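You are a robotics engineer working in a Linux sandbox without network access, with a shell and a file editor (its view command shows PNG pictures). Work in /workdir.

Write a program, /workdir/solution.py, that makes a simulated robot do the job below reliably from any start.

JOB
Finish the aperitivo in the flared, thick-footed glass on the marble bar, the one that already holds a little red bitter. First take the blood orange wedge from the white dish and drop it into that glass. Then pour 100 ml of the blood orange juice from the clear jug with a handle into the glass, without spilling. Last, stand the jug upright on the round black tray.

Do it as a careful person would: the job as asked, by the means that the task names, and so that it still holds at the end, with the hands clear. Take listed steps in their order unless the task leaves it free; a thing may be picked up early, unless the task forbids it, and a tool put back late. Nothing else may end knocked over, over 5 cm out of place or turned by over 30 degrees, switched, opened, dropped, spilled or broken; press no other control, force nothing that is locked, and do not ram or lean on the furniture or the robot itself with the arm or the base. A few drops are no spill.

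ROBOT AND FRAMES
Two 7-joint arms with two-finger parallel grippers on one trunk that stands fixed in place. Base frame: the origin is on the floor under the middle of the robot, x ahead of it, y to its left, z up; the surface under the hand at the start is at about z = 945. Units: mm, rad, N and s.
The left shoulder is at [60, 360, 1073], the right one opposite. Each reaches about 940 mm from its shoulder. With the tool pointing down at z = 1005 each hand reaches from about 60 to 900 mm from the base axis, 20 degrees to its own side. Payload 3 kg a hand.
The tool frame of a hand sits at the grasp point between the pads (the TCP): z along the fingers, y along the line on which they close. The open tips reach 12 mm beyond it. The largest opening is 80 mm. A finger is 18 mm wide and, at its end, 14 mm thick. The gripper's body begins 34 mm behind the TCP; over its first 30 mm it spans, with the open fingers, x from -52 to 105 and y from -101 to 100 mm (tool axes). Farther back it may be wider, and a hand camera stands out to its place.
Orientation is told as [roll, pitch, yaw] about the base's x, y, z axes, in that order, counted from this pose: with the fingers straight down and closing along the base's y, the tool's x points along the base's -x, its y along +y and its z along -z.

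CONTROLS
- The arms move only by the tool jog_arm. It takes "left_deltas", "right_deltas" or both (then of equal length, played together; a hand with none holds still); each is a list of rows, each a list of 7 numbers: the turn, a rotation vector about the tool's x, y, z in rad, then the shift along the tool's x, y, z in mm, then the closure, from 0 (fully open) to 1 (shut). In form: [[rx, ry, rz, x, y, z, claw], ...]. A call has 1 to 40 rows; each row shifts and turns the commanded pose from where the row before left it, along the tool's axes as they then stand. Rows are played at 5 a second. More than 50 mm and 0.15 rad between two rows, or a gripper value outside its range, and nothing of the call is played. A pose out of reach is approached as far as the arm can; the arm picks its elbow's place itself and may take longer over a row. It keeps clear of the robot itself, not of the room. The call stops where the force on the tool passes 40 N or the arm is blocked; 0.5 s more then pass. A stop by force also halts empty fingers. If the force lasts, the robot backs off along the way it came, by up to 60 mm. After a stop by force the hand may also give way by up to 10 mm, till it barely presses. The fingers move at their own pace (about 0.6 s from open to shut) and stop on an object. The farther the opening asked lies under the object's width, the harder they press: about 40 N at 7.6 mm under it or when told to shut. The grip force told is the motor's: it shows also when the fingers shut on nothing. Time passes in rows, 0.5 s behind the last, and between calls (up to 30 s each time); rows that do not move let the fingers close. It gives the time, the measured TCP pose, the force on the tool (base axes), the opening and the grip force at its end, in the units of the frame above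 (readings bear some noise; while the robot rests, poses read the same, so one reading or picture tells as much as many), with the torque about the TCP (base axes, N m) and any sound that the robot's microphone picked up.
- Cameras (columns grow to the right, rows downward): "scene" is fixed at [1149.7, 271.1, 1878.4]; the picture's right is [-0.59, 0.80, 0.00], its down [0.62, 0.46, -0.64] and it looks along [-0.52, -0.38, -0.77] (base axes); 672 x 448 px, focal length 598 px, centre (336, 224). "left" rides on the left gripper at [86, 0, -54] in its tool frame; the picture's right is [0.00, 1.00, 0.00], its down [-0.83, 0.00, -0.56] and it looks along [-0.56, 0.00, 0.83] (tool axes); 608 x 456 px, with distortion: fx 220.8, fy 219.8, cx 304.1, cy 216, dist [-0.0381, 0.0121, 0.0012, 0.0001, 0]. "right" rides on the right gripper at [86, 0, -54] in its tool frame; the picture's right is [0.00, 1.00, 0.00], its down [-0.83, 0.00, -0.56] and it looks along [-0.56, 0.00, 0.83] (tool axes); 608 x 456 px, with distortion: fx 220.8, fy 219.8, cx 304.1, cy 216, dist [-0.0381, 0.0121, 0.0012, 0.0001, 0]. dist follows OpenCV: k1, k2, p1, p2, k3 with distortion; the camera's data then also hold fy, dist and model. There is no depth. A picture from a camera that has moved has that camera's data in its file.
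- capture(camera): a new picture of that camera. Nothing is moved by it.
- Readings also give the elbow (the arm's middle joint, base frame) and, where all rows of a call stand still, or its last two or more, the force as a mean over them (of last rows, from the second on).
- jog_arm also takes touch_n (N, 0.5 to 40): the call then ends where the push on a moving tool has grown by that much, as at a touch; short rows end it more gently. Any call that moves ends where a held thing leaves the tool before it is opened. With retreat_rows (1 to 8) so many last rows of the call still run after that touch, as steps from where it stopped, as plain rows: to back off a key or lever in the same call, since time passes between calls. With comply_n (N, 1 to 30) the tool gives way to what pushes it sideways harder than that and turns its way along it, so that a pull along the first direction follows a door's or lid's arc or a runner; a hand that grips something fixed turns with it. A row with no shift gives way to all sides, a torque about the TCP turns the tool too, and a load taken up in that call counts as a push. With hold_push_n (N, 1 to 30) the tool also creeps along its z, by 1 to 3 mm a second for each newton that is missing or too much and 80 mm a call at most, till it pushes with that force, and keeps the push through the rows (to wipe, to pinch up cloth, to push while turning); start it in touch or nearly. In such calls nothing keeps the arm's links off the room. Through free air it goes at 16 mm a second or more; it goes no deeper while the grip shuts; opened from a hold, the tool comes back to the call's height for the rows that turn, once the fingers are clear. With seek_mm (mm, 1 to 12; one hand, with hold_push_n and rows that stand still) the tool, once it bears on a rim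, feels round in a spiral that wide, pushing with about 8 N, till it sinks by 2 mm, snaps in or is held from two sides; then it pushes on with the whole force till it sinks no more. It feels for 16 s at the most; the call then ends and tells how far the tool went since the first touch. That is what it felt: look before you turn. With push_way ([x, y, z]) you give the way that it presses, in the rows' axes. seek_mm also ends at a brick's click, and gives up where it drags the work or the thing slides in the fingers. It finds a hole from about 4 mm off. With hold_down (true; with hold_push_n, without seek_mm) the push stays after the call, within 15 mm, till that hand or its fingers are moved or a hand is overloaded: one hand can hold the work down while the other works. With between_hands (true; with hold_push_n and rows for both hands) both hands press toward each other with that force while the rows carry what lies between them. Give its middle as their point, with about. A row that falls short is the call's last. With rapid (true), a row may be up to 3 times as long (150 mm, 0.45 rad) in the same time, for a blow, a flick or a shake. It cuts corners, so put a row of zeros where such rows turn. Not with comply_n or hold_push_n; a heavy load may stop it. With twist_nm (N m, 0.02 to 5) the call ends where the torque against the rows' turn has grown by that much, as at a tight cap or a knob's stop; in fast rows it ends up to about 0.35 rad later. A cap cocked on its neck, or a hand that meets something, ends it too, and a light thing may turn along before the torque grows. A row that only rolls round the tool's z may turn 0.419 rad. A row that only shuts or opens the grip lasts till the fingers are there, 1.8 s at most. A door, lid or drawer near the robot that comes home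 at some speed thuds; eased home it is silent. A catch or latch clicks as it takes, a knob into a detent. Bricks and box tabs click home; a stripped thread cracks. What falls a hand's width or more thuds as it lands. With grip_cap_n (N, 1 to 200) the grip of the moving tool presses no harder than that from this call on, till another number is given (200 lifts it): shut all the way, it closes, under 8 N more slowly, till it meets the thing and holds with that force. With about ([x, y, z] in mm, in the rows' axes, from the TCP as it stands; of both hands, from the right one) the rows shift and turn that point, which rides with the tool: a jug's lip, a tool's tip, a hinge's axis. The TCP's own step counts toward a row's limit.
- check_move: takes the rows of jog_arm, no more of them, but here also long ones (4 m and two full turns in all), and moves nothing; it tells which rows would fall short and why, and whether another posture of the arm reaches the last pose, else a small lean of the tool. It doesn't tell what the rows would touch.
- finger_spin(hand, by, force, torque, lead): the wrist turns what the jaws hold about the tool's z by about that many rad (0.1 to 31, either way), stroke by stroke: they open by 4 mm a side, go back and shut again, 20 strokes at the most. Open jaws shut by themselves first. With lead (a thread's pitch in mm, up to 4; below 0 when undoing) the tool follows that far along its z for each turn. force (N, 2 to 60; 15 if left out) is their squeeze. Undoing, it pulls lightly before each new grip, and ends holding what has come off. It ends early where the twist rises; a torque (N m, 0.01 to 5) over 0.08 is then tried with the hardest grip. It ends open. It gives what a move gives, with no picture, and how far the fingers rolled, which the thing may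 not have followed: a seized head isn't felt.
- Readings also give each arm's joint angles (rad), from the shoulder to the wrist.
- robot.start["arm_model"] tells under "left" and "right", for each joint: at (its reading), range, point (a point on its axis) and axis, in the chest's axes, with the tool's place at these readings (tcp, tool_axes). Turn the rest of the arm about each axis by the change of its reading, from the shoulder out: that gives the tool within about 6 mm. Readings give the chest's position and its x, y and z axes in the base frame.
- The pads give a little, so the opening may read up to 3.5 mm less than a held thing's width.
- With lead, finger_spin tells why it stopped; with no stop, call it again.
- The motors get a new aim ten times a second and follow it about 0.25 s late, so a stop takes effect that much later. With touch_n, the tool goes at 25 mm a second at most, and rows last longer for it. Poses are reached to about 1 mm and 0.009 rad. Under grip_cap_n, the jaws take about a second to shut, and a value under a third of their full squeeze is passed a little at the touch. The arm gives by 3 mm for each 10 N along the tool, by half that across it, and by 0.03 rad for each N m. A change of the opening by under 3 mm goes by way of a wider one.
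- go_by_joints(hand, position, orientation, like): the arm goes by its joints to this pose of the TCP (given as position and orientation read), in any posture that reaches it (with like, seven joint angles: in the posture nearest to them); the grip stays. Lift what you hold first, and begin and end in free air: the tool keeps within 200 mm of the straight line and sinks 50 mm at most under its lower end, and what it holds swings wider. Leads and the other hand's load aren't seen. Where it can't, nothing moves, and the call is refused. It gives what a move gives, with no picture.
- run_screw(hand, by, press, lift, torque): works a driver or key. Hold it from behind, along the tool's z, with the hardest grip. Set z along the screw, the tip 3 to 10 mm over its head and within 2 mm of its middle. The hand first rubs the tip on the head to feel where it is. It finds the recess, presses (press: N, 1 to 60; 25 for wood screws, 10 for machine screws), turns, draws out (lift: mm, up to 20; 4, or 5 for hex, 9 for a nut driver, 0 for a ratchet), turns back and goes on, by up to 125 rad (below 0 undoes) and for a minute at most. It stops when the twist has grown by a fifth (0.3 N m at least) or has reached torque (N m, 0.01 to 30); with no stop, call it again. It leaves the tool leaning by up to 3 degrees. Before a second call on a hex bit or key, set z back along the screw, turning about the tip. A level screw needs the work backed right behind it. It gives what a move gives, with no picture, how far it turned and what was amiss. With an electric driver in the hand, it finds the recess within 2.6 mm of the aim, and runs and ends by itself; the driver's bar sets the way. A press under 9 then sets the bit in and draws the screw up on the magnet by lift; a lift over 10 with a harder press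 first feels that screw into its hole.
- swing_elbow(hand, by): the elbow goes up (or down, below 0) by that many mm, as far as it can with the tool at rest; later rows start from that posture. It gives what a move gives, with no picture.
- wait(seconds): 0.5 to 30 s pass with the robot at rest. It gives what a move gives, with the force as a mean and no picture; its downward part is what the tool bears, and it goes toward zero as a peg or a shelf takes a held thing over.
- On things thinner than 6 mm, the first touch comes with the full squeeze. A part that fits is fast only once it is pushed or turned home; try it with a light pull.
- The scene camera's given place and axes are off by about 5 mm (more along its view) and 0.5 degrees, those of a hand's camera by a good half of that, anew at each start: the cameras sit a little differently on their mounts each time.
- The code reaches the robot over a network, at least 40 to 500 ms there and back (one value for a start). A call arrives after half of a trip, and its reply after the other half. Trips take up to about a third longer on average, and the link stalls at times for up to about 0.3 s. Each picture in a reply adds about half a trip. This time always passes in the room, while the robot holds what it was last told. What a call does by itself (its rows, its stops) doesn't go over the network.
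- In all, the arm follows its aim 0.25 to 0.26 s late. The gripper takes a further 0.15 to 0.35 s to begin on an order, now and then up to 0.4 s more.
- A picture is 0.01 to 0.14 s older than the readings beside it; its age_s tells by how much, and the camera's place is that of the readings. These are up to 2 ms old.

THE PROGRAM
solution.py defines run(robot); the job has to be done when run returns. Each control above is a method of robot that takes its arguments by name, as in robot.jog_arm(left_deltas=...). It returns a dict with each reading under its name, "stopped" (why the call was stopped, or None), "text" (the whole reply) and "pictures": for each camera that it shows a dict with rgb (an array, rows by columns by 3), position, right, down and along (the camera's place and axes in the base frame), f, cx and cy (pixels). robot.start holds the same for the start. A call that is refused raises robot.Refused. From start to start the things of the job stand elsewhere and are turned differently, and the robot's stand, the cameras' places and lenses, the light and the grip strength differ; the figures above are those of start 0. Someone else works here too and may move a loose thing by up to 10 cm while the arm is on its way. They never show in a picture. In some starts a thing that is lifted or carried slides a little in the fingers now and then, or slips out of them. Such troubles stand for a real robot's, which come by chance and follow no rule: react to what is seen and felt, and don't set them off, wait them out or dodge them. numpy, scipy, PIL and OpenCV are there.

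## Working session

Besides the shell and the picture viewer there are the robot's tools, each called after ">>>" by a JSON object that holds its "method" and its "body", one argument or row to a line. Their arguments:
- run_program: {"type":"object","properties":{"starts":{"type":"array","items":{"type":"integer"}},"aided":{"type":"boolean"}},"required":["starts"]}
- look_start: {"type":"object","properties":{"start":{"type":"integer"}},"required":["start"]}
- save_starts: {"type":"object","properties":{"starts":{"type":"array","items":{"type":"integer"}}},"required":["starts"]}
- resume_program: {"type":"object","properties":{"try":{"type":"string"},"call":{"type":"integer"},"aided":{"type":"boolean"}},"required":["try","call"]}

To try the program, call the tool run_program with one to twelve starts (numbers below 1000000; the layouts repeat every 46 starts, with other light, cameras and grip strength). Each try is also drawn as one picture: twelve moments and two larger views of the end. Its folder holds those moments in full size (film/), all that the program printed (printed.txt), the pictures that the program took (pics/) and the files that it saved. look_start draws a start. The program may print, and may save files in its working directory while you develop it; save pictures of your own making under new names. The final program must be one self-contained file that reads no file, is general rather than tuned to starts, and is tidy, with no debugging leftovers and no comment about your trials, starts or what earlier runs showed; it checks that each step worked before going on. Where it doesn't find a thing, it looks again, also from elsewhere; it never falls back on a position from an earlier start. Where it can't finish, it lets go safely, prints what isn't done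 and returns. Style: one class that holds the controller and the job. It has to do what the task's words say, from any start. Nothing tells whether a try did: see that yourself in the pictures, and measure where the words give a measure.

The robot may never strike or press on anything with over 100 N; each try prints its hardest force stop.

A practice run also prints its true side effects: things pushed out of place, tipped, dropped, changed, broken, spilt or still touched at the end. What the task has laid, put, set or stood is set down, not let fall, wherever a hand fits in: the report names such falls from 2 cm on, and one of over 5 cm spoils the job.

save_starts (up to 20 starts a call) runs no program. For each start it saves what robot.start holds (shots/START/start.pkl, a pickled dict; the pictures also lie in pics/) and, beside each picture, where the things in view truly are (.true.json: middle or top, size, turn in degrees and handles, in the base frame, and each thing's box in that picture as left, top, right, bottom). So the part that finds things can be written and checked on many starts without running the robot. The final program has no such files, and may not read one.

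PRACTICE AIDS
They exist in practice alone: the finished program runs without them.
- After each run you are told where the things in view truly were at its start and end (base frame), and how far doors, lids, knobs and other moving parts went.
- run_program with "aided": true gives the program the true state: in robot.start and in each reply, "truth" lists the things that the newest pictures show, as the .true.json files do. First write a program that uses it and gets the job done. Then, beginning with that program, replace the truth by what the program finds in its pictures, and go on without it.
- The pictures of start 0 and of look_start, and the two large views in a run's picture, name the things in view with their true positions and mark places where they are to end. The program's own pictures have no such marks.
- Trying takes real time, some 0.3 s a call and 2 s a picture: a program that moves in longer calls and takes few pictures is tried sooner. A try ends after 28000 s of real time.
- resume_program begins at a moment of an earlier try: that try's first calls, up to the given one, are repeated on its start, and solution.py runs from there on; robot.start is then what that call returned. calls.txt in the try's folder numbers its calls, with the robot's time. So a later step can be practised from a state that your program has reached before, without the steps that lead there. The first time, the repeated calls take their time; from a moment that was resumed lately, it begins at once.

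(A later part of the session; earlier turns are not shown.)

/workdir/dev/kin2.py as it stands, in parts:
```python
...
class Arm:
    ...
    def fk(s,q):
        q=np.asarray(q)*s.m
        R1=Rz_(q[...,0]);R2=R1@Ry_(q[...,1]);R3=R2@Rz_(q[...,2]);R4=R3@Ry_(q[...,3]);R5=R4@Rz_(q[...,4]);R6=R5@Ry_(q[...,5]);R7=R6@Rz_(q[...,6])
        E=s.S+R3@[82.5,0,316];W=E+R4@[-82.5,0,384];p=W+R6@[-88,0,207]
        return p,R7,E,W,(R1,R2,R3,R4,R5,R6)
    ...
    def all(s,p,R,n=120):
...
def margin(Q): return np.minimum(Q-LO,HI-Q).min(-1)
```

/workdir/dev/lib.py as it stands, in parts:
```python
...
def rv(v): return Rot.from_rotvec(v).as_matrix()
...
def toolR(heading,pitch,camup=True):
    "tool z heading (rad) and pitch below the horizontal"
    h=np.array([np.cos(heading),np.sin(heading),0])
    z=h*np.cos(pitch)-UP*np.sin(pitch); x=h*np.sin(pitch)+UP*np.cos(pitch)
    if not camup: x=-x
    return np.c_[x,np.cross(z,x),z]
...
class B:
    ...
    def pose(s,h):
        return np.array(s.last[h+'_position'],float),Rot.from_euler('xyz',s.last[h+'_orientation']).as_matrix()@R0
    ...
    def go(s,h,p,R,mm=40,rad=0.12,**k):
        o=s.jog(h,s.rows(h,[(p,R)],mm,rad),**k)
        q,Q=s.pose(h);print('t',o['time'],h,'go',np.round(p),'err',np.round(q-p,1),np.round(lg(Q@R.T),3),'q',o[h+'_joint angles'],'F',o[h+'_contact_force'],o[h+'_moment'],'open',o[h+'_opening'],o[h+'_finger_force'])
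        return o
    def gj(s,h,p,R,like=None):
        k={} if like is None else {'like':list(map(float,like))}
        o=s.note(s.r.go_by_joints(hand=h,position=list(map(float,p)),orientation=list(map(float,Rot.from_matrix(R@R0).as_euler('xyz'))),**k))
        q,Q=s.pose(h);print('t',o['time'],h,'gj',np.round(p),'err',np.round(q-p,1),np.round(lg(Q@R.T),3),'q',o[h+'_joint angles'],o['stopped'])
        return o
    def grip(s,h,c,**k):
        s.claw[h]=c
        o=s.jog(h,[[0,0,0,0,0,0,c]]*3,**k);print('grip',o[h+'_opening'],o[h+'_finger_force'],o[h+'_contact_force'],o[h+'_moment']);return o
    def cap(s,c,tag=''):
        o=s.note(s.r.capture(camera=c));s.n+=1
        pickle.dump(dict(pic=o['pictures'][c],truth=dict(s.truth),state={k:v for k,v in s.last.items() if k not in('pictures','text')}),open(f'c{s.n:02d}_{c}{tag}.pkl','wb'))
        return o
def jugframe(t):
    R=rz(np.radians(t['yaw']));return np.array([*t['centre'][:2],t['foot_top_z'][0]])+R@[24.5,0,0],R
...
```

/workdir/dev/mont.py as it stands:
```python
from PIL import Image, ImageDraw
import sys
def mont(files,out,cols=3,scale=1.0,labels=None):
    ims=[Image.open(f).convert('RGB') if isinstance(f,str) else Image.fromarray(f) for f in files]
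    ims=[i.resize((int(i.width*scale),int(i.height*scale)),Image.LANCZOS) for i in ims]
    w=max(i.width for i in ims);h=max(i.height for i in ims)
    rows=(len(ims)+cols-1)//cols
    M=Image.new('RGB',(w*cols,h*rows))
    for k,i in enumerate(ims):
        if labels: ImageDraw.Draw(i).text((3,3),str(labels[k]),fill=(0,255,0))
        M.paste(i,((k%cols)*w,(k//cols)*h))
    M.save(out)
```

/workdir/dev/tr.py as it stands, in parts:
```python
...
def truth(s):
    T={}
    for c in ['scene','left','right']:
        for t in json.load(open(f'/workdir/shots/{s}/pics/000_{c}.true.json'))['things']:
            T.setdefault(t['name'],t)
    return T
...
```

View /workdir/dev/a.png

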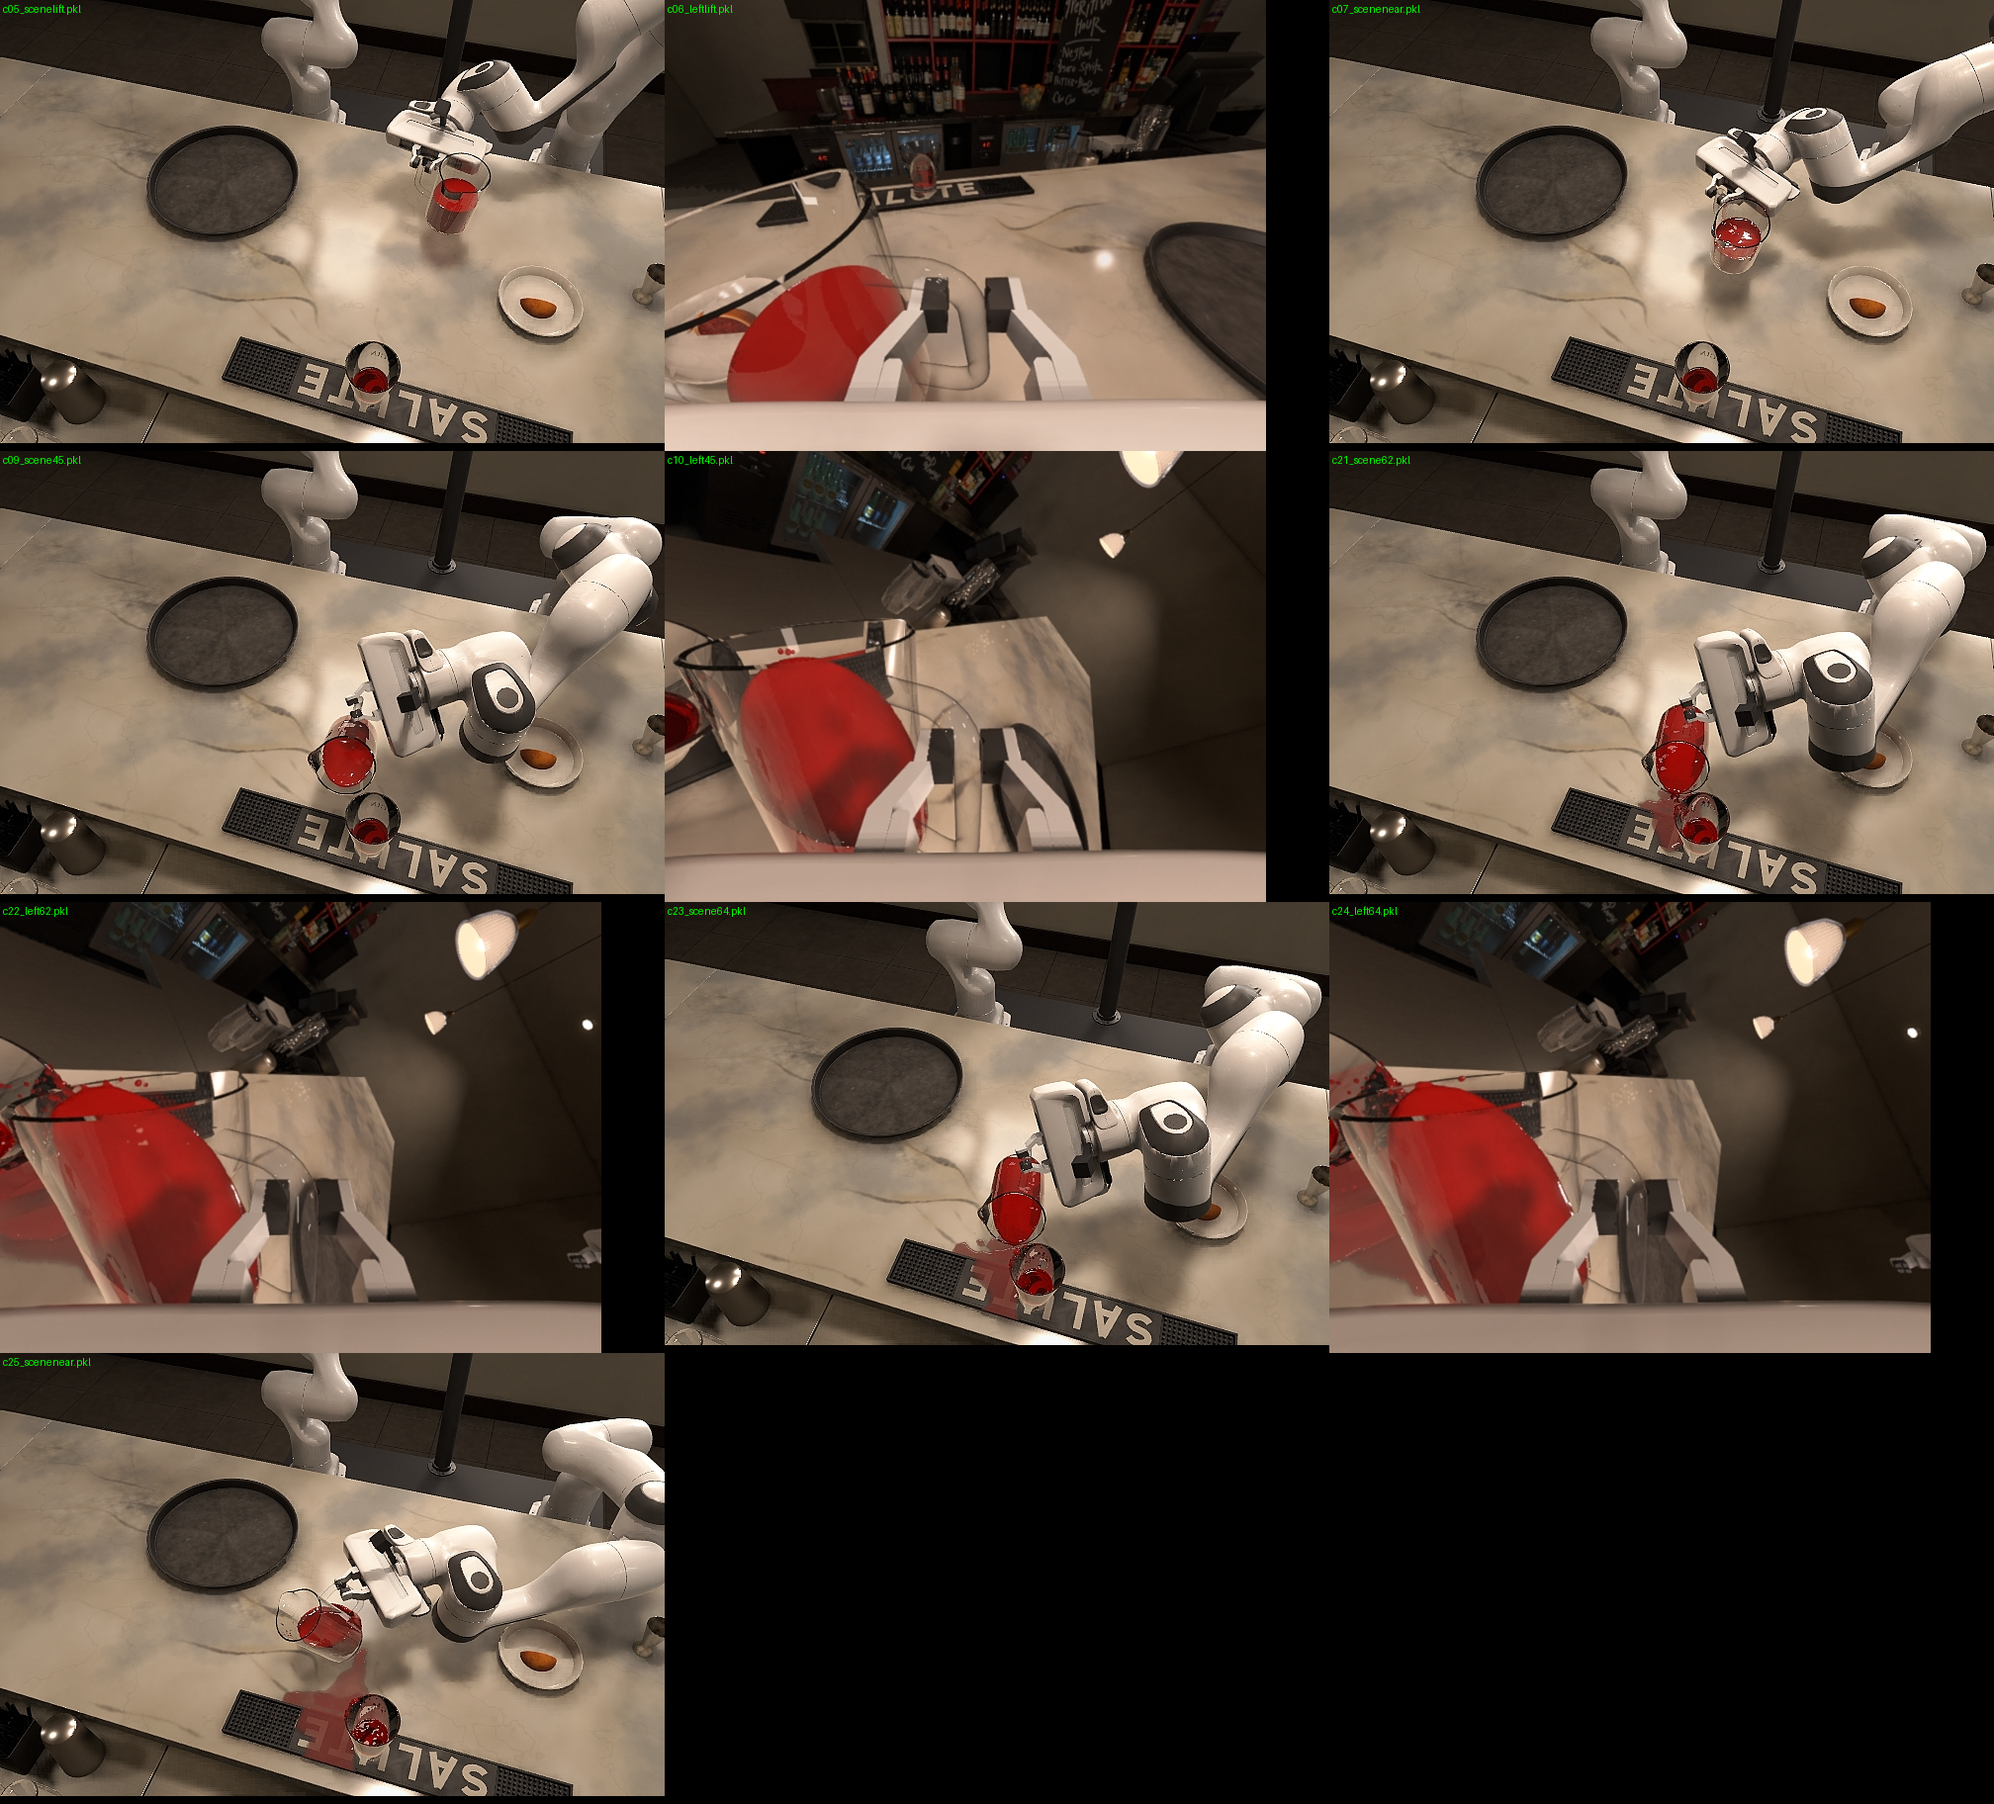

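```bash
cd /workdir/dev; cat > e10.py <<'E'
np.set_printoptions(precision=2,suppress=True,linewidth=200)
def best(A,g,R):
    Q=A.all(g,R,150)
    if not len(Q): return 0,None
    p,_,E,W,_=A.fk(Q)
    ok=(E[:,2]>1150)&(W[:,2]>1050)&((E[:,1]-A.S[1])*A.sg<120)&(Q[:,1]>-.3);m=margin(Q)*ok
    return m.max(),Q[m.argmax()]
def run(robot):
    b=B(robot);h='right'
    def tj(tag):
        b.cap('scene',tag);t=b.truth['juice jug'];p,R=b.pose(h);print('   JUG',tag,t['centre'],t['yaw'],t['tilt'],'handle in tool',(R.T@(t['handles'][0]-p)).round(1),t['foot_top_z'],b.last[h+'_opening'],b.last[h+'_moment'])
    A=Arm(h);o='left'
    p,R=b.pose(o);b.go(o,[350,450*A.sg,1400],R)
    first=True
    for (z,r) in [(85,82),(100,82),(110,78),(116,72),(121,66),(123,62)]:
        print('==== grasp',z,r)
        t=b.truth['juice jug'];c,J=jugframe(t);hd=np.radians(t['yaw'])
        R=toolR(hd,0.05);g=c+J@[-r,0,z];pre=g-R[:,2]*(110+10-r)
        b.claw[h]=.5
        if first:
            b.grip(h,.5);m,q=best(A,pre+[0,0,120],R);print('plan',m,q);b.gj(h,pre+[0,0,120],R,q);first=False
        b.go(h,pre,R);b.cap(h,'pre');b.go(h,g,R,mm=5,touch_n=3);tj('touch');b.grip(h,1);b.cap(h,'held');tj('held')
        for dz in(20,40,70):
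            b.go(h,g+[0,0,dz],R,mm=4);tj('lift%d'%dz)
        b.cap(h,'lift');robot.wait(seconds=20);tj('lift+20s')
        for k in range(2): b.go(h,g+[0,0,70]+R[:,1]*60,R,mm=30);b.go(h,g+[0,0,70],R,mm=30)
        tj('shaken')
        b.go(h,g+[0,0,40],R,mm=8);b.go(h,g,R,mm=3,touch_n=25);tj('set');b.grip(h,.5);b.go(h,pre,R,mm=15);tj('down')
E
cat lib.py kin2.py e10.py > ../solution.py
```

```text
(no output)
```

>>> {"method": "run_program", "body": {
  "starts": [12],
  "aided": true
}}

```text
start 12: the program ran to its end; ended at 237 s after 168 calls; force stops 1, the hardest at 45 N; side effects: juice jug tipped; spilled 375 ml or g; serving tray was pushed out of place; serving tray is still touched; something was spilt; picture: runs/014_start12/film.png
truly, at the start (base frame, mm): blood orange wedge middle [626.0, 293.0, 966.0], turned -90.0 degrees; rocks glass middle [888.0, 21.0, 1014.0], turned -118.0 degrees; juice jug middle [505.0, 75.0, 1020.0], turned 68.0 degrees; round tray middle [479.0, -436.0, 957.0], turned 138.0 degrees; garnish dish middle [610.0, 293.0, 957.0], turned -90.0 degrees
truly, at the end (base frame, mm): blood orange wedge middle [627.0, 293.0, 966.0], turned -90.0 degrees; rocks glass middle [888.0, 21.0, 1014.0], turned -118.0 degrees; juice jug middle [715.0, 113.0, 980.0], turned 164.0 degrees; round tray middle [453.0, -390.0, 957.0], turned 132.0 degrees; bar mat middle [892.0, 62.0, 951.0], turned -90.0 degrees; garnish dish middle [610.0, 293.0, 957.0], turned -90.0 degrees
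0.42] q [-0.04, 1.515, 1.347, 0.541, 0.131, 1.951, 1.464] F [-0.3, 0.1, -0.4] [-0.03, 0.01, 0.0] open 0.0 17.3
   JUG lift40 [715.0, 113.0, 980.0] 164.0 89 handle in tool [-96.2 142.1 -25.5] [905.0, 1056.0] 0.0 [-0.03, 0.01, 0.0]
t 208.2 right go [ 751.  103. 1098.] err [-96.7 -86.8 -54.3] [ 0.01 -0.01 -0.41] q [-0.005, 1.529, 1.36, 0.475, 0.117, 1.986, 1.47] F [0.7, -0.1, -1.4] [0.03, -0.02, 0.02] open 0.0 17.0
   JUG lift70 [715.0, 113.0, 980.0] 164.0 89 handle in tool [-96.1 142.  -27.4] [905.0, 1056.0] 0.0 [0.03, -0.02, 0.02]
   JUG lift+20s [715.0, 113.0, 980.0] 164.0 89 handle in tool [-96.1 142.  -27.4] [905.0, 1056.0] 0.0 [0.03, -0.02, 0.02]
t 230.2 right go [ 768.  160. 1098.] err [-113.6 -144.2  -54.2] [ 0.01 -0.01 -0.41] q [-0.005, 1.529, 1.36, 0.475, 0.117, 1.986, 1.47] F [0.2, 0.4, 0.0] [0.0, -0.05, 0.04] open 0.0 17.6
t 231.1 right go [ 751.  103. 1098.] err [-97.  -86.6 -54.2] [ 0.01 -0.01 -0.41] q [-0.005, 1.529, 1.36, 0.475, 0.117, 1.986, 1.47] F [0.1, -0.4, -0.3] [-0.02, 0.01, -0.01] open 0.0 17.4
t 231.9 right go [ 768.  160. 1098.] err [-114.1 -143.   -54.1] [ 0.01 -0.01 -0.41] q [-0.003, 1.529, 1.36, 0.473, 0.117, 1.986, 1.47] F [-0.2, -0.1, 0.1] [0.0, -0.02, -0.03] open 0.0 17.7
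t 232.7 right go [ 751.  103. 1098.] err [-97.4 -85.6 -54.2] [ 0.01 -0.01 -0.41] q [-0.003, 1.529, 1.36, 0.473, 0.117, 1.986, 1.47] F [0.5, 0.2, 0.0] [-0.02, 0.01, -0.02] open 0.0 17.3
   JUG shaken [715.0, 113.0, 980.0] 164.0 89 handle in tool [-96.2 141.4 -29.2] [905.0, 1056.0] 0.0 [-0.02, 0.01, -0.02]
t 233.6 right go [ 751.  103. 1068.] err [-97.4 -85.5 -24.1] [ 0.01 -0.01 -0.41] q [-0.003, 1.529, 1.36, 0.473, 0.117, 1.986, 1.47] F [0.2, 0.5, -1.0] [0.01, -0.02, 0.02] open 0.0 17.0
t 235.4 right go [ 751.  103. 1028.] err [-98.1 -85.6  18.2] [ 0.01 -0.02 -0.41] q [0.037, 1.536, 1.365, 0.4, 0.113, 2.021, 1.475] F [-0.1, -0.7, -0.2] [-0.01, 0.0, 0.01] open 0.0 17.0
   JUG set [715.0, 113.0, 980.0] 164.0 89 handle in tool [-99.1 141.5 -29.6] [905.0, 1056.0] 0.0 [-0.01, 0.0, 0.01]
STOPPED stopped in row 1 (right hand): the arm was blocked (forearm on something outside); the commanded pose is now the measured one
grip 39.9 0.0 [-0.2, 1.0, -1.0] [0.02, 0.03, 0.01]
t 237.2 right go [ 807.   87. 1031.] err [-153.9  -70.    16. ] [ 0.01 -0.02 -0.41] q [0.044, 1.536, 1.365, 0.387, 0.113, 2.026, 1.477] F [0.1, 0.1, 0.0] [0.0, -0.04, 0.0] open 40.2 0.0
   JUG down [715.0, 113.0, 980.0] 164.0 89 handle in tool [-99.9 141.9 -29.1] [905.0, 1056.0] 40.2 [0.0, -0.04, 0.0]
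```

```bash
cd /workdir/runs/014_start12; grep -v '^t ' printed.txt | head -64 | cut -c1-200; cd /workdir/dev; cat > mp.py <<'E'
import pickle,glob,sys
from mont import mont
fs=sorted(glob.glob('/workdir/runs/%s*/c*.pkl'%sys.argv[1]))
sel=[f for f in fs if int(f.split('/')[-1][1:].split('_')[0][:3]) in map(int,sys.argv[3].split(','))]
mont([pickle.load(open(f,'rb'))['pic']['rgb'] for f in sel],'a.png',int(sys.argv[2]),float(sys.argv[4]) if len(sys.argv)>4 else 1,[f.split('/')[-1] for f in sel])
E
python mp.py 014 3 3,8,9,15,20,21
```

```text
==== grasp 85 82
grip 39.8 0.1 [-0.6, 0.9, 0.1] [0.01, 0.03, 0.0]
plan 0.5840106464411186 [-1.37  0.68  2.07  2.45  2.28  0.37  0.19]
   JUG touch [505.0, 75.0, 1020.0] 68.0 0 handle in tool [-1.7 -1.7 -4.8] [945.0, 1095.0] 39.8 [0.01, 0.04, -0.04]
grip 11.8 22.1 [0.7, -1.6, -0.8] [-0.05, -0.05, -0.15]
   JUG held [505.0, 74.0, 1020.0] 69.0 0 handle in tool [-1.7 -0.  -4.7] [945.0, 1095.0] 11.8 [-0.05, -0.05, -0.15]
   JUG lift20 [502.0, 72.0, 1030.0] 70.0 10 handle in tool [-0.9 -0.2 -7.4] [943.0, 1117.0] 11.8 [-0.09, 0.03, 0.0]
   JUG lift40 [498.0, 64.0, 1039.0] 70.0 23 handle in tool [-0.9  0.4 -9.4] [942.0, 1136.0] 11.6 [-0.05, -0.02, 0.01]
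   JUG lift70 [493.0, 46.0, 1051.0] 70.0 44 handle in tool [  1.6  -0.1 -12.7] [948.0, 1155.0] 11.6 [-0.24, 0.04, -0.01]
   JUG lift+20s [493.0, 46.0, 1051.0] 70.0 44 handle in tool [  0.6  -0.1 -12.7] [948.0, 1155.0] 11.6 [-0.24, 0.04, -0.01]
   JUG shaken [492.0, 47.0, 1050.0] 69.0 46 handle in tool [ -0.1  -0.1 -12.9] [946.0, 1153.0] 11.7 [-0.21, 0.08, 0.01]
STOPPED stopped in row 4 (right hand): the force on the tool passed its limit at 45 N (the readings are from after the stop); the commanded pose is now the measured one
STOPPED stopped in row 4 (right hand): the force on the tool changed by as much as was asked; the commanded pose now lies on the row's line, as far along as the tool got
   JUG set [494.0, 46.0, 1042.0] 71.0 45 handle in tool [  1.1  -0.1 -11.6] [938.0, 1147.0] 11.7 [-0.19, 0.09, 0.03]
grip 39.9 0.0 [-1.6, 0.3, 0.0] [-0.05, -0.01, -0.01]
   JUG down [633.0, 54.0, 981.0] 156.0 89 handle in tool [-76.7 184.4 132.6] [905.0, 1057.0] 39.9 [0.03, -0.03, 0.01]
==== grasp 100 82
   JUG touch [715.0, 111.0, 980.0] 165.0 89 handle in tool [-59.1 140.1  -6.9] [905.0, 1056.0] 39.9 [0.0, 0.02, 0.01]
grip 0.0 17.1 [0.0, -0.6, -0.4] [-0.02, -0.01, -0.05]
   JUG held [715.0, 111.0, 980.0] 165.0 89 handle in tool [-59.7 140.6  -7.6] [905.0, 1056.0] 0.0 [-0.02, -0.01, -0.05]
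   JUG lift20 [715.0, 111.0, 980.0] 165.0 89 handle in tool [-61.2 139.6  -7.9] [905.0, 1056.0] 0.0 [0.0, -0.03, -0.01]
   JUG lift40 [715.0, 111.0, 980.0] 165.0 89 handle in tool [-62.4 139.6  -8.3] [905.0, 1056.0] 0.0 [0.01, 0.02, 0.01]
STOPPED stopped in row 2 (right hand): the arm was blocked (forearm on something outside); the commanded pose is now the measured one
   JUG lift70 [715.0, 111.0, 980.0] 165.0 89 handle in tool [-63.  141.1 -11. ] [905.0, 1056.0] 0.0 [0.03, -0.03, -0.02]
   JUG lift+20s [715.0, 111.0, 980.0] 165.0 89 handle in tool [-63.  141.1 -11. ] [905.0, 1056.0] 0.0 [0.03, -0.03, -0.02]
STOPPED stopped in row 2 (right hand): the arm was blocked (forearm on something outside); the commanded pose is now the measured one
   JUG shaken [715.0, 111.0, 980.0] 165.0 89 handle in tool [-67.4 140.5 -12. ] [905.0, 1056.0] 0.0 [0.0, 0.01, 0.02]
   JUG set [715.0, 111.0, 980.0] 165.0 89 handle in tool [-67.4 140.6 -11.9] [905.0, 1056.0] 0.0 [0.02, 0.03, -0.04]
STOPPED stopped in row 1 (right hand): the arm was blocked (forearm on something outside); the commanded pose is now the measured one
grip 37.9 1.2 [-0.4, 0.3, -0.1] [0.02, -0.01, -0.01]
   JUG down [715.0, 111.0, 980.0] 165.0 89 handle in tool [-68.2 140.7 -10.8] [905.0, 1056.0] 40.1 [0.0, 0.0, -0.01]
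==== grasp 110 78
   JUG touch [715.0, 111.0, 980.0] 165.0 89 handle in tool [-68.4 141.1 -10.7] [905.0, 1056.0] 39.8 [-0.02, -0.02, 0.01]
STOPPED stopped in row 1 (right hand): the arm was blocked (forearm on something outside); the commanded pose is now the measured one
grip 35.0 0.2 [0.5, -0.2, 0.3] [-0.03, 0.0, -0.01]
   JUG held [715.0, 111.0, 980.0] 165.0 89 handle in tool [-69.3 140.8 -10.5] [905.0, 1056.0] 35.0 [-0.03, 0.0, -0.01]
STOPPED stopped in row 2 (right hand): the arm was blocked (forearm on something outside); the commanded pose is now the measured one
   JUG lift20 [715.0, 111.0, 980.0] 165.0 89 handle in tool [-70.  141.1 -10.5] [905.0, 1056.0] 0.0 [0.03, -0.02, -0.02]
   JUG lift40 [715.0, 111.0, 980.0] 165.0 89 handle in tool [-69.8 141.1 -10.3] [905.0, 1056.0] 0.0 [0.02, -0.03, 0.01]
   JUG lift70 [715.0, 111.0, 980.0] 165.0 89 handle in tool [-69.7 141.1 -10.3] [905.0, 1056.0] 0.0 [-0.02, 0.0, -0.04]
   JUG lift+20s [715.0, 111.0, 980.0] 165.0 89 handle in tool [-69.7 141.1 -10.3] [905.0, 1056.0] 0.0 [-0.02, 0.0, -0.04]
   JUG shaken [715.0, 111.0, 980.0] 165.0 89 handle in tool [-74.  140.1 -12. ] [905.0, 1056.0] 0.0 [-0.01, 0.03, -0.01]
STOPPED stopped in row 3 (right hand): the arm was blocked (forearm on something outside); the commanded pose is now the measured one
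   JUG set [715.0, 111.0, 980.0] 165.0 89 handle in tool [-73.5 140.6 -13.2] [905.0, 1056.0] 0.0 [-0.04, 0.01, 0.02]
grip 40.0 0.0 [0.8, -0.4, 0.2] [-0.01, 0.01, -0.03]
   JUG down [715.0, 112.0, 980.0] 165.0 89 handle in tool [-73.2 141.9 -13.4] [905.0, 1056.0] 40.0 [0.02, 0.02, 0.0]
==== grasp 116 72
   JUG touch [715.0, 113.0, 980.0] 164.0 89 handle in tool [-72.3 142.5 -14.7] [905.0, 1056.0] 39.9 [0.01, 0.01, 0.02]
grip 0.0 17.7 [-0.7, -0.4, 0.7] [0.0, -0.02, -0.04]
   JUG held [715.0, 113.0, 980.0] 164.0 89 handle in tool [-72.6 142.5 -14.1] [905.0, 1056.0] 0.0 [0.0, -0.02, -0.04]
   JUG lift20 [715.0, 113.0, 980.0] 164.0 89 handle in tool [-72.5 142.6 -13.9] [905.0, 1056.0] 0.0 [0.0, 0.02, -0.03]
STOPPED stopped in row 2 (right hand): the arm was blocked (forearm on something outside); the commanded pose is now the measured one
   JUG lift40 [715.0, 113.0, 980.0] 164.0 89 handle in tool [-92.5 141.9 -12.2] [905.0, 1056.0] 0.0 [0.0, -0.01, 0.0]
   JUG lift70 [715.0, 113.0, 980.0] 164.0 89 handle in tool [-92.1 141.9 -12.2] [905.0, 1056.0] 0.0 [0.0, -0.03, -0.01]
   JUG lift+20s [715.0, 113.0, 980.0] 164.0 89 handle in tool [-92.1 141.9 -12.2] [905.0, 1056.0] 0.0 [0.0, -0.03, -0.01]
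   JUG shaken [715.0, 113.0, 980.0] 164.0 89 handle in tool [-93.  142.  -13.2] [905.0, 1056.0] 0.0 [0.01, -0.01, 0.01]
   JUG set [715.0, 113.0, 980.0] 164.0 89 handle in tool [-94.  141.2 -14.8] [905.0, 1056.0] 0.0 [-0.02, -0.01, 0.02]
grip 40.0 0.0 [-0.5, 0.0, -1.0] [-0.05, -0.02, 0.04]
   JUG down [715.0, 113.0, 980.0] 164.0 89 handle in tool [-94.9 140.9 -14.3] [905.0, 1056.0] 40.0 [-0.01, 0.01, -0.02]
==== grasp 121 66
   JUG touch [715.0, 113.0, 980.0] 164.0 89 handle in tool [-93.6 141.6 -16.5] [905.0, 1056.0] 40.0 [-0.02, 0.01, 0.0]
grip 0.0 16.8 [-0.2, 0.3, -0.5] [0.01, 0.03, -0.02]
   JUG held [715.0, 113.0, 980.0] 164.0 89 handle in tool [-93.2 141.8 -15.6] [905.0, 1056.0] 0.0 [0.01, 0.03, -0.02]
   JUG lift20 [715.0, 113.0, 980.0] 164.0 89 handle in tool [-93.2 141.4 -16.6] [905.0, 1056.0] 0.0 [0.01, 0.01, 0.01]
```

View /workdir/dev/a.png

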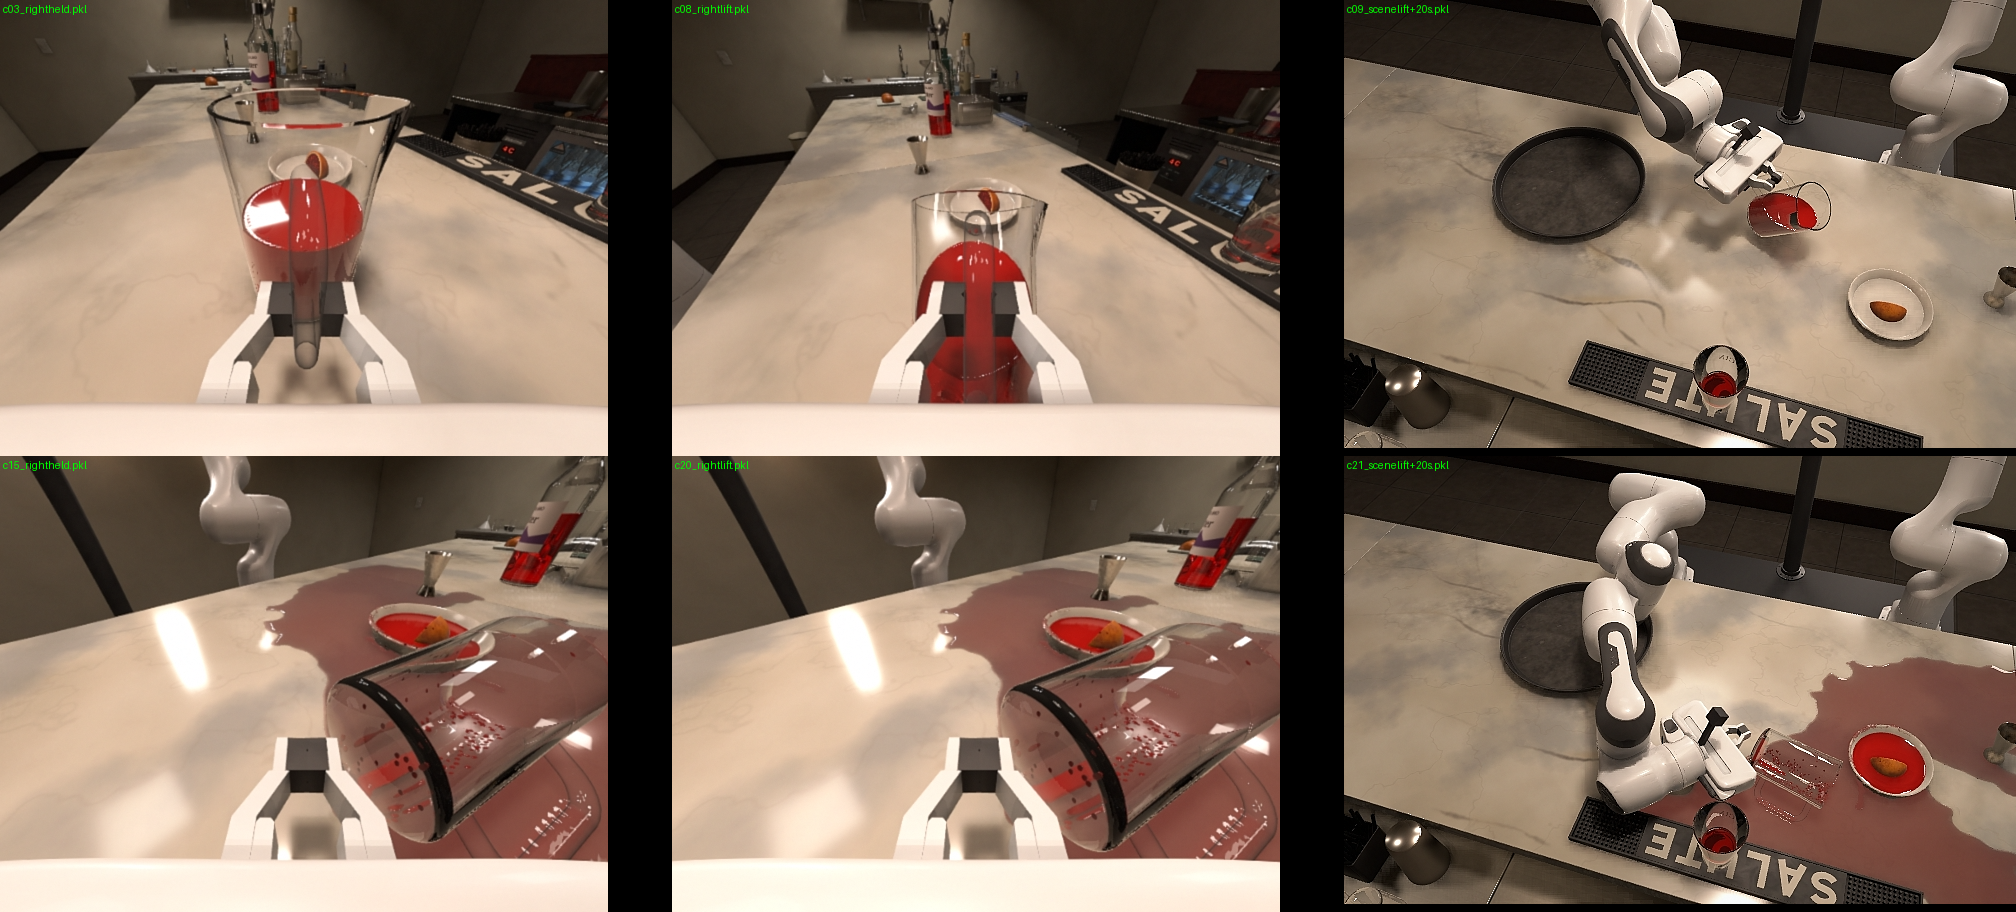

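```bash
cd /workdir/dev; cat > e11.py <<'E'
np.set_printoptions(precision=2,suppress=True,linewidth=200)
def best(A,g,R):
    Q=A.all(g,R,150)
    if not len(Q): return 0,None
    p,_,E,W,_=A.fk(Q)
    ok=(E[:,2]>1150)&(W[:,2]>1050)&((E[:,1]-A.S[1])*A.sg<120)&(Q[:,1]>-.3);m=margin(Q)*ok
    return m.max(),Q[m.argmax()]
def hookR(sg,d):
    z=np.array([np.sin(d),-sg*np.cos(d),0]);x=np.array([-np.cos(d),-sg*np.sin(d),0]);return np.c_[x,np.cross(z,x),z]
def run(robot):
    b=B(robot)
    def tj(tag):
        b.cap('scene',tag);t=b.truth['juice jug'];p,R=b.pose(h);print('   JUG',tag,t['centre'],t['yaw'],t['tilt'],'in tool',(R.T@(t['handles'][0]-p)).round(1),(R.T@(t['centre']-p)).round(1),t['foot_top_z'],b.last[h+'_opening'],b.last[h+'_moment']);return t['tilt']
    t=b.truth['juice jug'];c,J=jugframe(t)
    opts=[(best(Arm(h),c+J@[-58,0,126],J@hookR(sg,.25))[0],h,sg) for h in('left','right') for sg in(1,-1)]
    _,h,sg=max(opts);print(opts);A=Arm(h);o='left' if h=='right' else 'right'
    p,R=b.pose(o);b.go(o,[350,450*A.sg,1400],R)
    first=True
    for (r,d) in [(58,15),(63,15),(56,5),(63,30)]:
        print('==== grasp',r,d)
        t=b.truth['juice jug'];c,J=jugframe(t)
        R=J@hookR(sg,np.radians(d));g=c+J@[-r,0,126];pre=g-R[:,2]*50
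        b.claw[h]=.55
        if first:
            b.grip(h,.55);m,q=best(A,pre+[0,0,120],R);print('plan',m,q);b.gj(h,pre+[0,0,120],R,q);first=False
        b.go(h,pre,R);b.cap(h,'pre');b.go(h,g,R,mm=5,touch_n=3);tj('touch');b.grip(h,1);b.cap(h,'held');tj('held')
        for dz in(20,50):
            b.go(h,g+[0,0,dz],R,mm=4)
            if tj('lift%d'%dz)>25: return
        b.cap(h,'lift');robot.wait(seconds=20);tj('lift+20s')
        for k in range(2): b.go(h,g+[0,0,50]+R[:,2]*50,R,mm=30);b.go(h,g+[0,0,50],R,mm=30)
        tj('shaken')
        b.go(h,g+[0,0,80],rv(J[:,1]*.7)@R,mm=10,rad=.06);tj('tilted');b.go(h,g+[0,0,50],R,mm=10,rad=.06);tj('back')
        b.go(h,g+[0,0,20],R,mm=8);b.go(h,g,R,mm=3,touch_n=25);tj('set');b.grip(h,.55);b.go(h,pre,R,mm=15)
        if tj('down')>1: return
E
cat lib.py kin2.py e11.py > ../solution.py
```

```text
(no output)
```

>>> {"method": "run_program", "body": {
  "starts": [12],
  "aided": true
}}

```text
start 12: the program ran to its end; ended at 206 s after 119 calls; force stops 0; side effects: none; picture: runs/015_start12/film.png
truly, at the start (base frame, mm): blood orange wedge middle [626.0, 293.0, 966.0], turned -90.0 degrees; rocks glass middle [888.0, 21.0, 1014.0], turned -118.0 degrees; juice jug middle [505.0, 75.0, 1020.0], turned 68.0 degrees; round tray middle [479.0, -436.0, 957.0], turned 138.0 degrees; garnish dish middle [610.0, 293.0, 957.0], turned -90.0 degrees
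truly, at the end (base frame, mm): blood orange wedge middle [626.0, 293.0, 966.0], turned -90.0 degrees; rocks glass middle [888.0, 21.0, 1014.0], turned -118.0 degrees; juice jug middle [500.0, 83.0, 1020.0], turned 60.0 degrees; round tray middle [479.0, -436.0, 957.0], turned 138.0 degrees; garnish dish middle [610.0, 293.0, 957.0], turned -90.0 degrees; bar mat middle [892.0, 62.0, 951.0], turned -90.0 degrees
  JUG lift+20s [499.0, 80.0, 1065.0] 60.0 4 in tool [ 23.6 -45.6 -15.6] [-29.8 -58.5  16.1] [986.0, 1145.0] 12.9 [-0.36, 0.22, 0.0]
t 189.1 right go [ 456.   95. 1121.] err [ 0.3 -0.4 -0.5] [ 0.  0. -0.] q [-0.084, 0.281, 0.641, 2.044, 1.47, 1.44, -0.696] F [0.2, -2.2, -9.5] [-0.35, 0.21, -0.02] open 13.0 22.1
t 190.1 right go [ 480.   51. 1121.] err [-1.7  0.4 -0.1] [-0.01  0.   -0.  ] q [-0.141, 0.274, 0.597, 2.04, 1.41, 1.522, -0.684] F [-0.9, 1.1, -8.3] [-0.33, 0.22, 0.01] open 13.0 22.0
t 191.3 right go [ 456.   95. 1121.] err [ 1.9 -1.  -0.5] [-0.  0. -0.] q [-0.08, 0.283, 0.635, 2.039, 1.461, 1.44, -0.691] F [-0.1, -1.7, -9.2] [-0.35, 0.22, -0.04] open 13.0 21.4
t 192.3 right go [ 480.   51. 1121.] err [-0.7 -0.1  1.1] [-0.   -0.01  0.  ] q [-0.138, 0.276, 0.593, 2.033, 1.405, 1.527, -0.691] F [-0.1, 1.0, -8.4] [-0.33, 0.23, 0.02] open 13.1 22.3
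   JUG shaken [498.0, 79.0, 1064.0] 60.0 5 in tool [ 24.7 -45.  -15.9] [-29.5 -58.2  15.8] [983.0, 1145.0] 13.1 [-0.33, 0.23, 0.02]
t 195.5 right go [ 480.   51. 1151.] err [ 0.2  0.7 -0.3] [ 0.01 -0.    0.  ] q [-0.075, 0.201, 0.562, 1.904, 1.131, 1.484, 0.124] F [-0.1, 0.8, -9.0] [0.07, -0.03, 0.0] open 12.7 21.9
   JUG tilted [476.0, 43.0, 1085.0] 60.0 43 in tool [ 22.8 -45.5 -15. ] [-30.2 -56.8  16.4] [981.0, 1189.0] 12.7 [0.07, -0.03, 0.0]
t 198.6 right go [ 480.   51. 1121.] err [ 0.9 -0.7 -1.3] [-0.01  0.01 -0.  ] q [-0.131, 0.278, 0.583, 2.035, 1.405, 1.522, -0.672] F [0.3, -0.9, -9.3] [-0.38, 0.25, -0.01] open 13.0 22.3
   JUG back [498.0, 78.0, 1061.0] 59.0 6 in tool [ 23.9 -45.2 -15.1] [-29.  -58.2  16.5] [979.0, 1144.0] 13.0 [-0.38, 0.25, -0.01]
t 200.2 right go [ 480.   51. 1091.] err [-0.9  0.3  0.7] [ 0.01  0.   -0.01] q [-0.119, 0.328, 0.578, 2.047, 1.398, 1.504, -0.744] F [-1.0, 0.5, -8.1] [-0.34, 0.22, -0.01] open 13.1 22.0
t 202.2 right go [ 480.   51. 1071.] err [-0.4  0.4  3.6] [ 0.02 -0.02  0.  ] q [-0.112, 0.37, 0.571, 2.039, 1.381, 1.496, -0.791] F [-2.1, -1.9, 3.9] [0.1, -0.07, -0.02] open 13.0 21.7
   JUG set [500.0, 83.0, 1020.0] 60.0 0 in tool [ 21.4 -46.  -14.7] [-31.8 -55.5  17.3] [945.0, 1095.0] 13.0 [0.1, -0.07, -0.02]
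grip 35.6 0.2 [-0.2, 0.0, 0.1] [-0.04, 0.0, 0.01]
t 206.3 right go [ 504.    7. 1071.] err [ 1.2  0.2 -3.6] [-0.03  0.02  0.  ] q [-0.159, 0.386, 0.52, 2.011, 1.304, 1.555, -0.735] F [1.1, -0.3, 1.1] [0.0, -0.02, -0.02] open 35.6 0.1
   JUG down [500.0, 83.0, 1020.0] 60.0 0 in tool [ 20.5 -40.5  37.1] [-33.  -45.5  69.4] [945.0, 1095.0] 35.6 [0.0, -0.02, -0.02]
```

```bash
cd /workdir/runs/015_start12; grep -v '^t ' printed.txt | head -34 | cut -c1-200; cd /workdir/dev; python mp.py 015 3 1,3,7,8,10,11
```

```text
[(np.float64(0.45699484820565317), 'left', 1), (0, 'left', -1), (np.float64(0.7368836228930933), 'right', 1), (np.float64(1.1277980400504504), 'right', -1)]
==== grasp 58 15
grip 36.2 0.1 [-0.6, 0.9, 0.1] [0.01, 0.03, 0.0]
plan 1.1397521562954356 [-0.04  0.58  0.48  1.44  1.11  1.98 -0.42]
   JUG touch [502.0, 77.0, 1021.0] 65.0 1 in tool [ 29.5 -42.5  -0.7] [-32.2 -50.7  12.1] [945.0, 1097.0] 36.6 [0.06, 0.02, -0.02]
grip 12.1 22.3 [-2.2, -6.2, 9.7] [0.21, -0.08, -0.03]
   JUG held [503.0, 78.0, 1020.0] 65.0 0 in tool [ 27.6 -46.9  -0.9] [-34.2 -54.9  11.9] [945.0, 1095.0] 12.1 [0.21, -0.08, -0.03]
   JUG lift20 [503.0, 78.0, 1032.0] 65.0 2 in tool [ 28.4 -47.   -1.6] [-32.8 -55.4  12. ] [954.0, 1109.0] 12.2 [-0.39, 0.14, -0.01]
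   JUG lift50 [502.0, 78.0, 1065.0] 65.0 1 in tool [ 28.4 -46.7  -1.3] [-32.7 -56.   12.2] [989.0, 1142.0] 12.2 [-0.44, 0.14, -0.04]
   JUG lift+20s [502.0, 78.0, 1065.0] 65.0 1 in tool [ 28.4 -46.7  -1.3] [-32.7 -56.   12.2] [988.0, 1142.0] 12.2 [-0.44, 0.14, -0.04]
   JUG shaken [503.0, 75.0, 1064.0] 66.0 4 in tool [ 29.1 -46.3  -4.3] [-31.4 -56.9  10.3] [983.0, 1145.0] 12.7 [-0.36, 0.14, 0.0]
   JUG tilted [488.0, 38.0, 1086.0] 65.0 40 in tool [ 27.1 -46.8  -2.3] [-33.6 -55.1  11.8] [981.0, 1190.0] 11.8 [0.06, 0.0, 0.03]
   JUG back [502.0, 75.0, 1065.0] 66.0 2 in tool [ 27.5 -46.2  -1.7] [-32.4 -55.1  12.2] [987.0, 1143.0] 12.3 [-0.42, 0.13, 0.02]
   JUG set [503.0, 79.0, 1020.0] 66.0 0 in tool [ 27.5 -47.6  -0.7] [-33.1 -55.5  13.1] [945.0, 1095.0] 11.9 [-0.22, 0.1, -0.02]
grip 36.3 0.0 [0.3, -0.3, 0.0] [0.01, -0.01, 0.02]
   JUG down [504.0, 79.0, 1020.0] 66.0 0 in tool [ 25.8 -38.7  48.5] [-35.4 -45.   62. ] [945.0, 1095.0] 36.3 [0.02, 0.02, 0.03]
==== grasp 63 15
   JUG touch [504.0, 79.0, 1020.0] 66.0 0 in tool [ 23.1 -44.1  -7.5] [-37.5 -51.1   8.4] [945.0, 1095.0] 36.3 [-0.01, -0.01, 0.01]
grip 13.1 21.9 [-0.7, -2.0, 10.4] [0.12, -0.1, 0.02]
   JUG held [504.0, 79.0, 1020.0] 66.0 0 in tool [ 24.  -47.2  -7.9] [-37.4 -54.5   8.2] [945.0, 1095.0] 13.1 [0.12, -0.1, 0.02]
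   JUG lift20 [502.0, 72.0, 1027.0] 66.0 6 in tool [ 27.4 -44.7  -8.1] [-32.1 -58.4   7.7] [945.0, 1110.0] 13.2 [-0.33, 0.16, 0.0]
   JUG lift50 [503.0, 72.0, 1063.0] 66.0 7 in tool [ 29.  -43.2  -9.4] [-30.8 -59.    7.1] [980.0, 1146.0] 13.6 [-0.33, 0.19, -0.02]
   JUG lift+20s [503.0, 72.0, 1063.0] 66.0 7 in tool [ 29.  -44.2  -9.4] [-30.8 -59.    7.1] [980.0, 1146.0] 13.6 [-0.33, 0.19, -0.02]
   JUG shaken [499.0, 69.0, 1062.0] 66.0 11 in tool [ 30.8 -42.2  -8.7] [-27.8 -60.8   6.7] [975.0, 1149.0] 14.4 [-0.3, 0.16, 0.02]
   JUG tilted [488.0, 35.0, 1083.0] 66.0 44 in tool [ 24.7 -45.4  -7.6] [-34.8 -57.7   8.4] [980.0, 1187.0] 13.0 [0.06, -0.06, 0.03]
   JUG back [501.0, 70.0, 1060.0] 66.0 11 in tool [ 29.  -42.   -9.4] [-28.9 -60.6   6.8] [972.0, 1147.0] 14.2 [-0.34, 0.16, 0.01]
   JUG set [505.0, 79.0, 1021.0] 66.0 1 in tool [ 23.2 -45.9  -7.7] [-37.4 -55.    9.7] [945.0, 1097.0] 13.3 [0.16, -0.05, 0.04]
grip 36.0 0.1 [-0.5, -0.1, 0.1] [0.01, -0.04, -0.02]
   JUG down [505.0, 78.0, 1020.0] 66.0 0 in tool [ 21.8 -41.5  41.9] [-38.4 -46.6  58.4] [945.0, 1095.0] 36.0 [-0.04, 0.0, -0.02]
==== grasp 56 5
   JUG touch [499.0, 82.0, 1021.0] 60.0 1 in tool [ 29.  -42.3  10.5] [-33.2 -50.1   9.1] [945.0, 1096.0] 36.0 [0.08, 0.03, 0.04]
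grip 11.8 21.7 [-1.5, -1.5, 8.5] [0.08, -0.02, 0.0]
   JUG held [500.0, 83.0, 1020.0] 60.0 0 in tool [ 28.9 -47.8  11.3] [-33.9 -54.9   8.9] [945.0, 1095.0] 11.8 [0.08, -0.02, 0.0]
   JUG lift20 [500.0, 83.0, 1031.0] 59.0 1 in tool [ 29.3 -46.5  10.9] [-33.5 -55.3   9.1] [954.0, 1108.0] 11.9 [-0.4, 0.16, 0.01]
```

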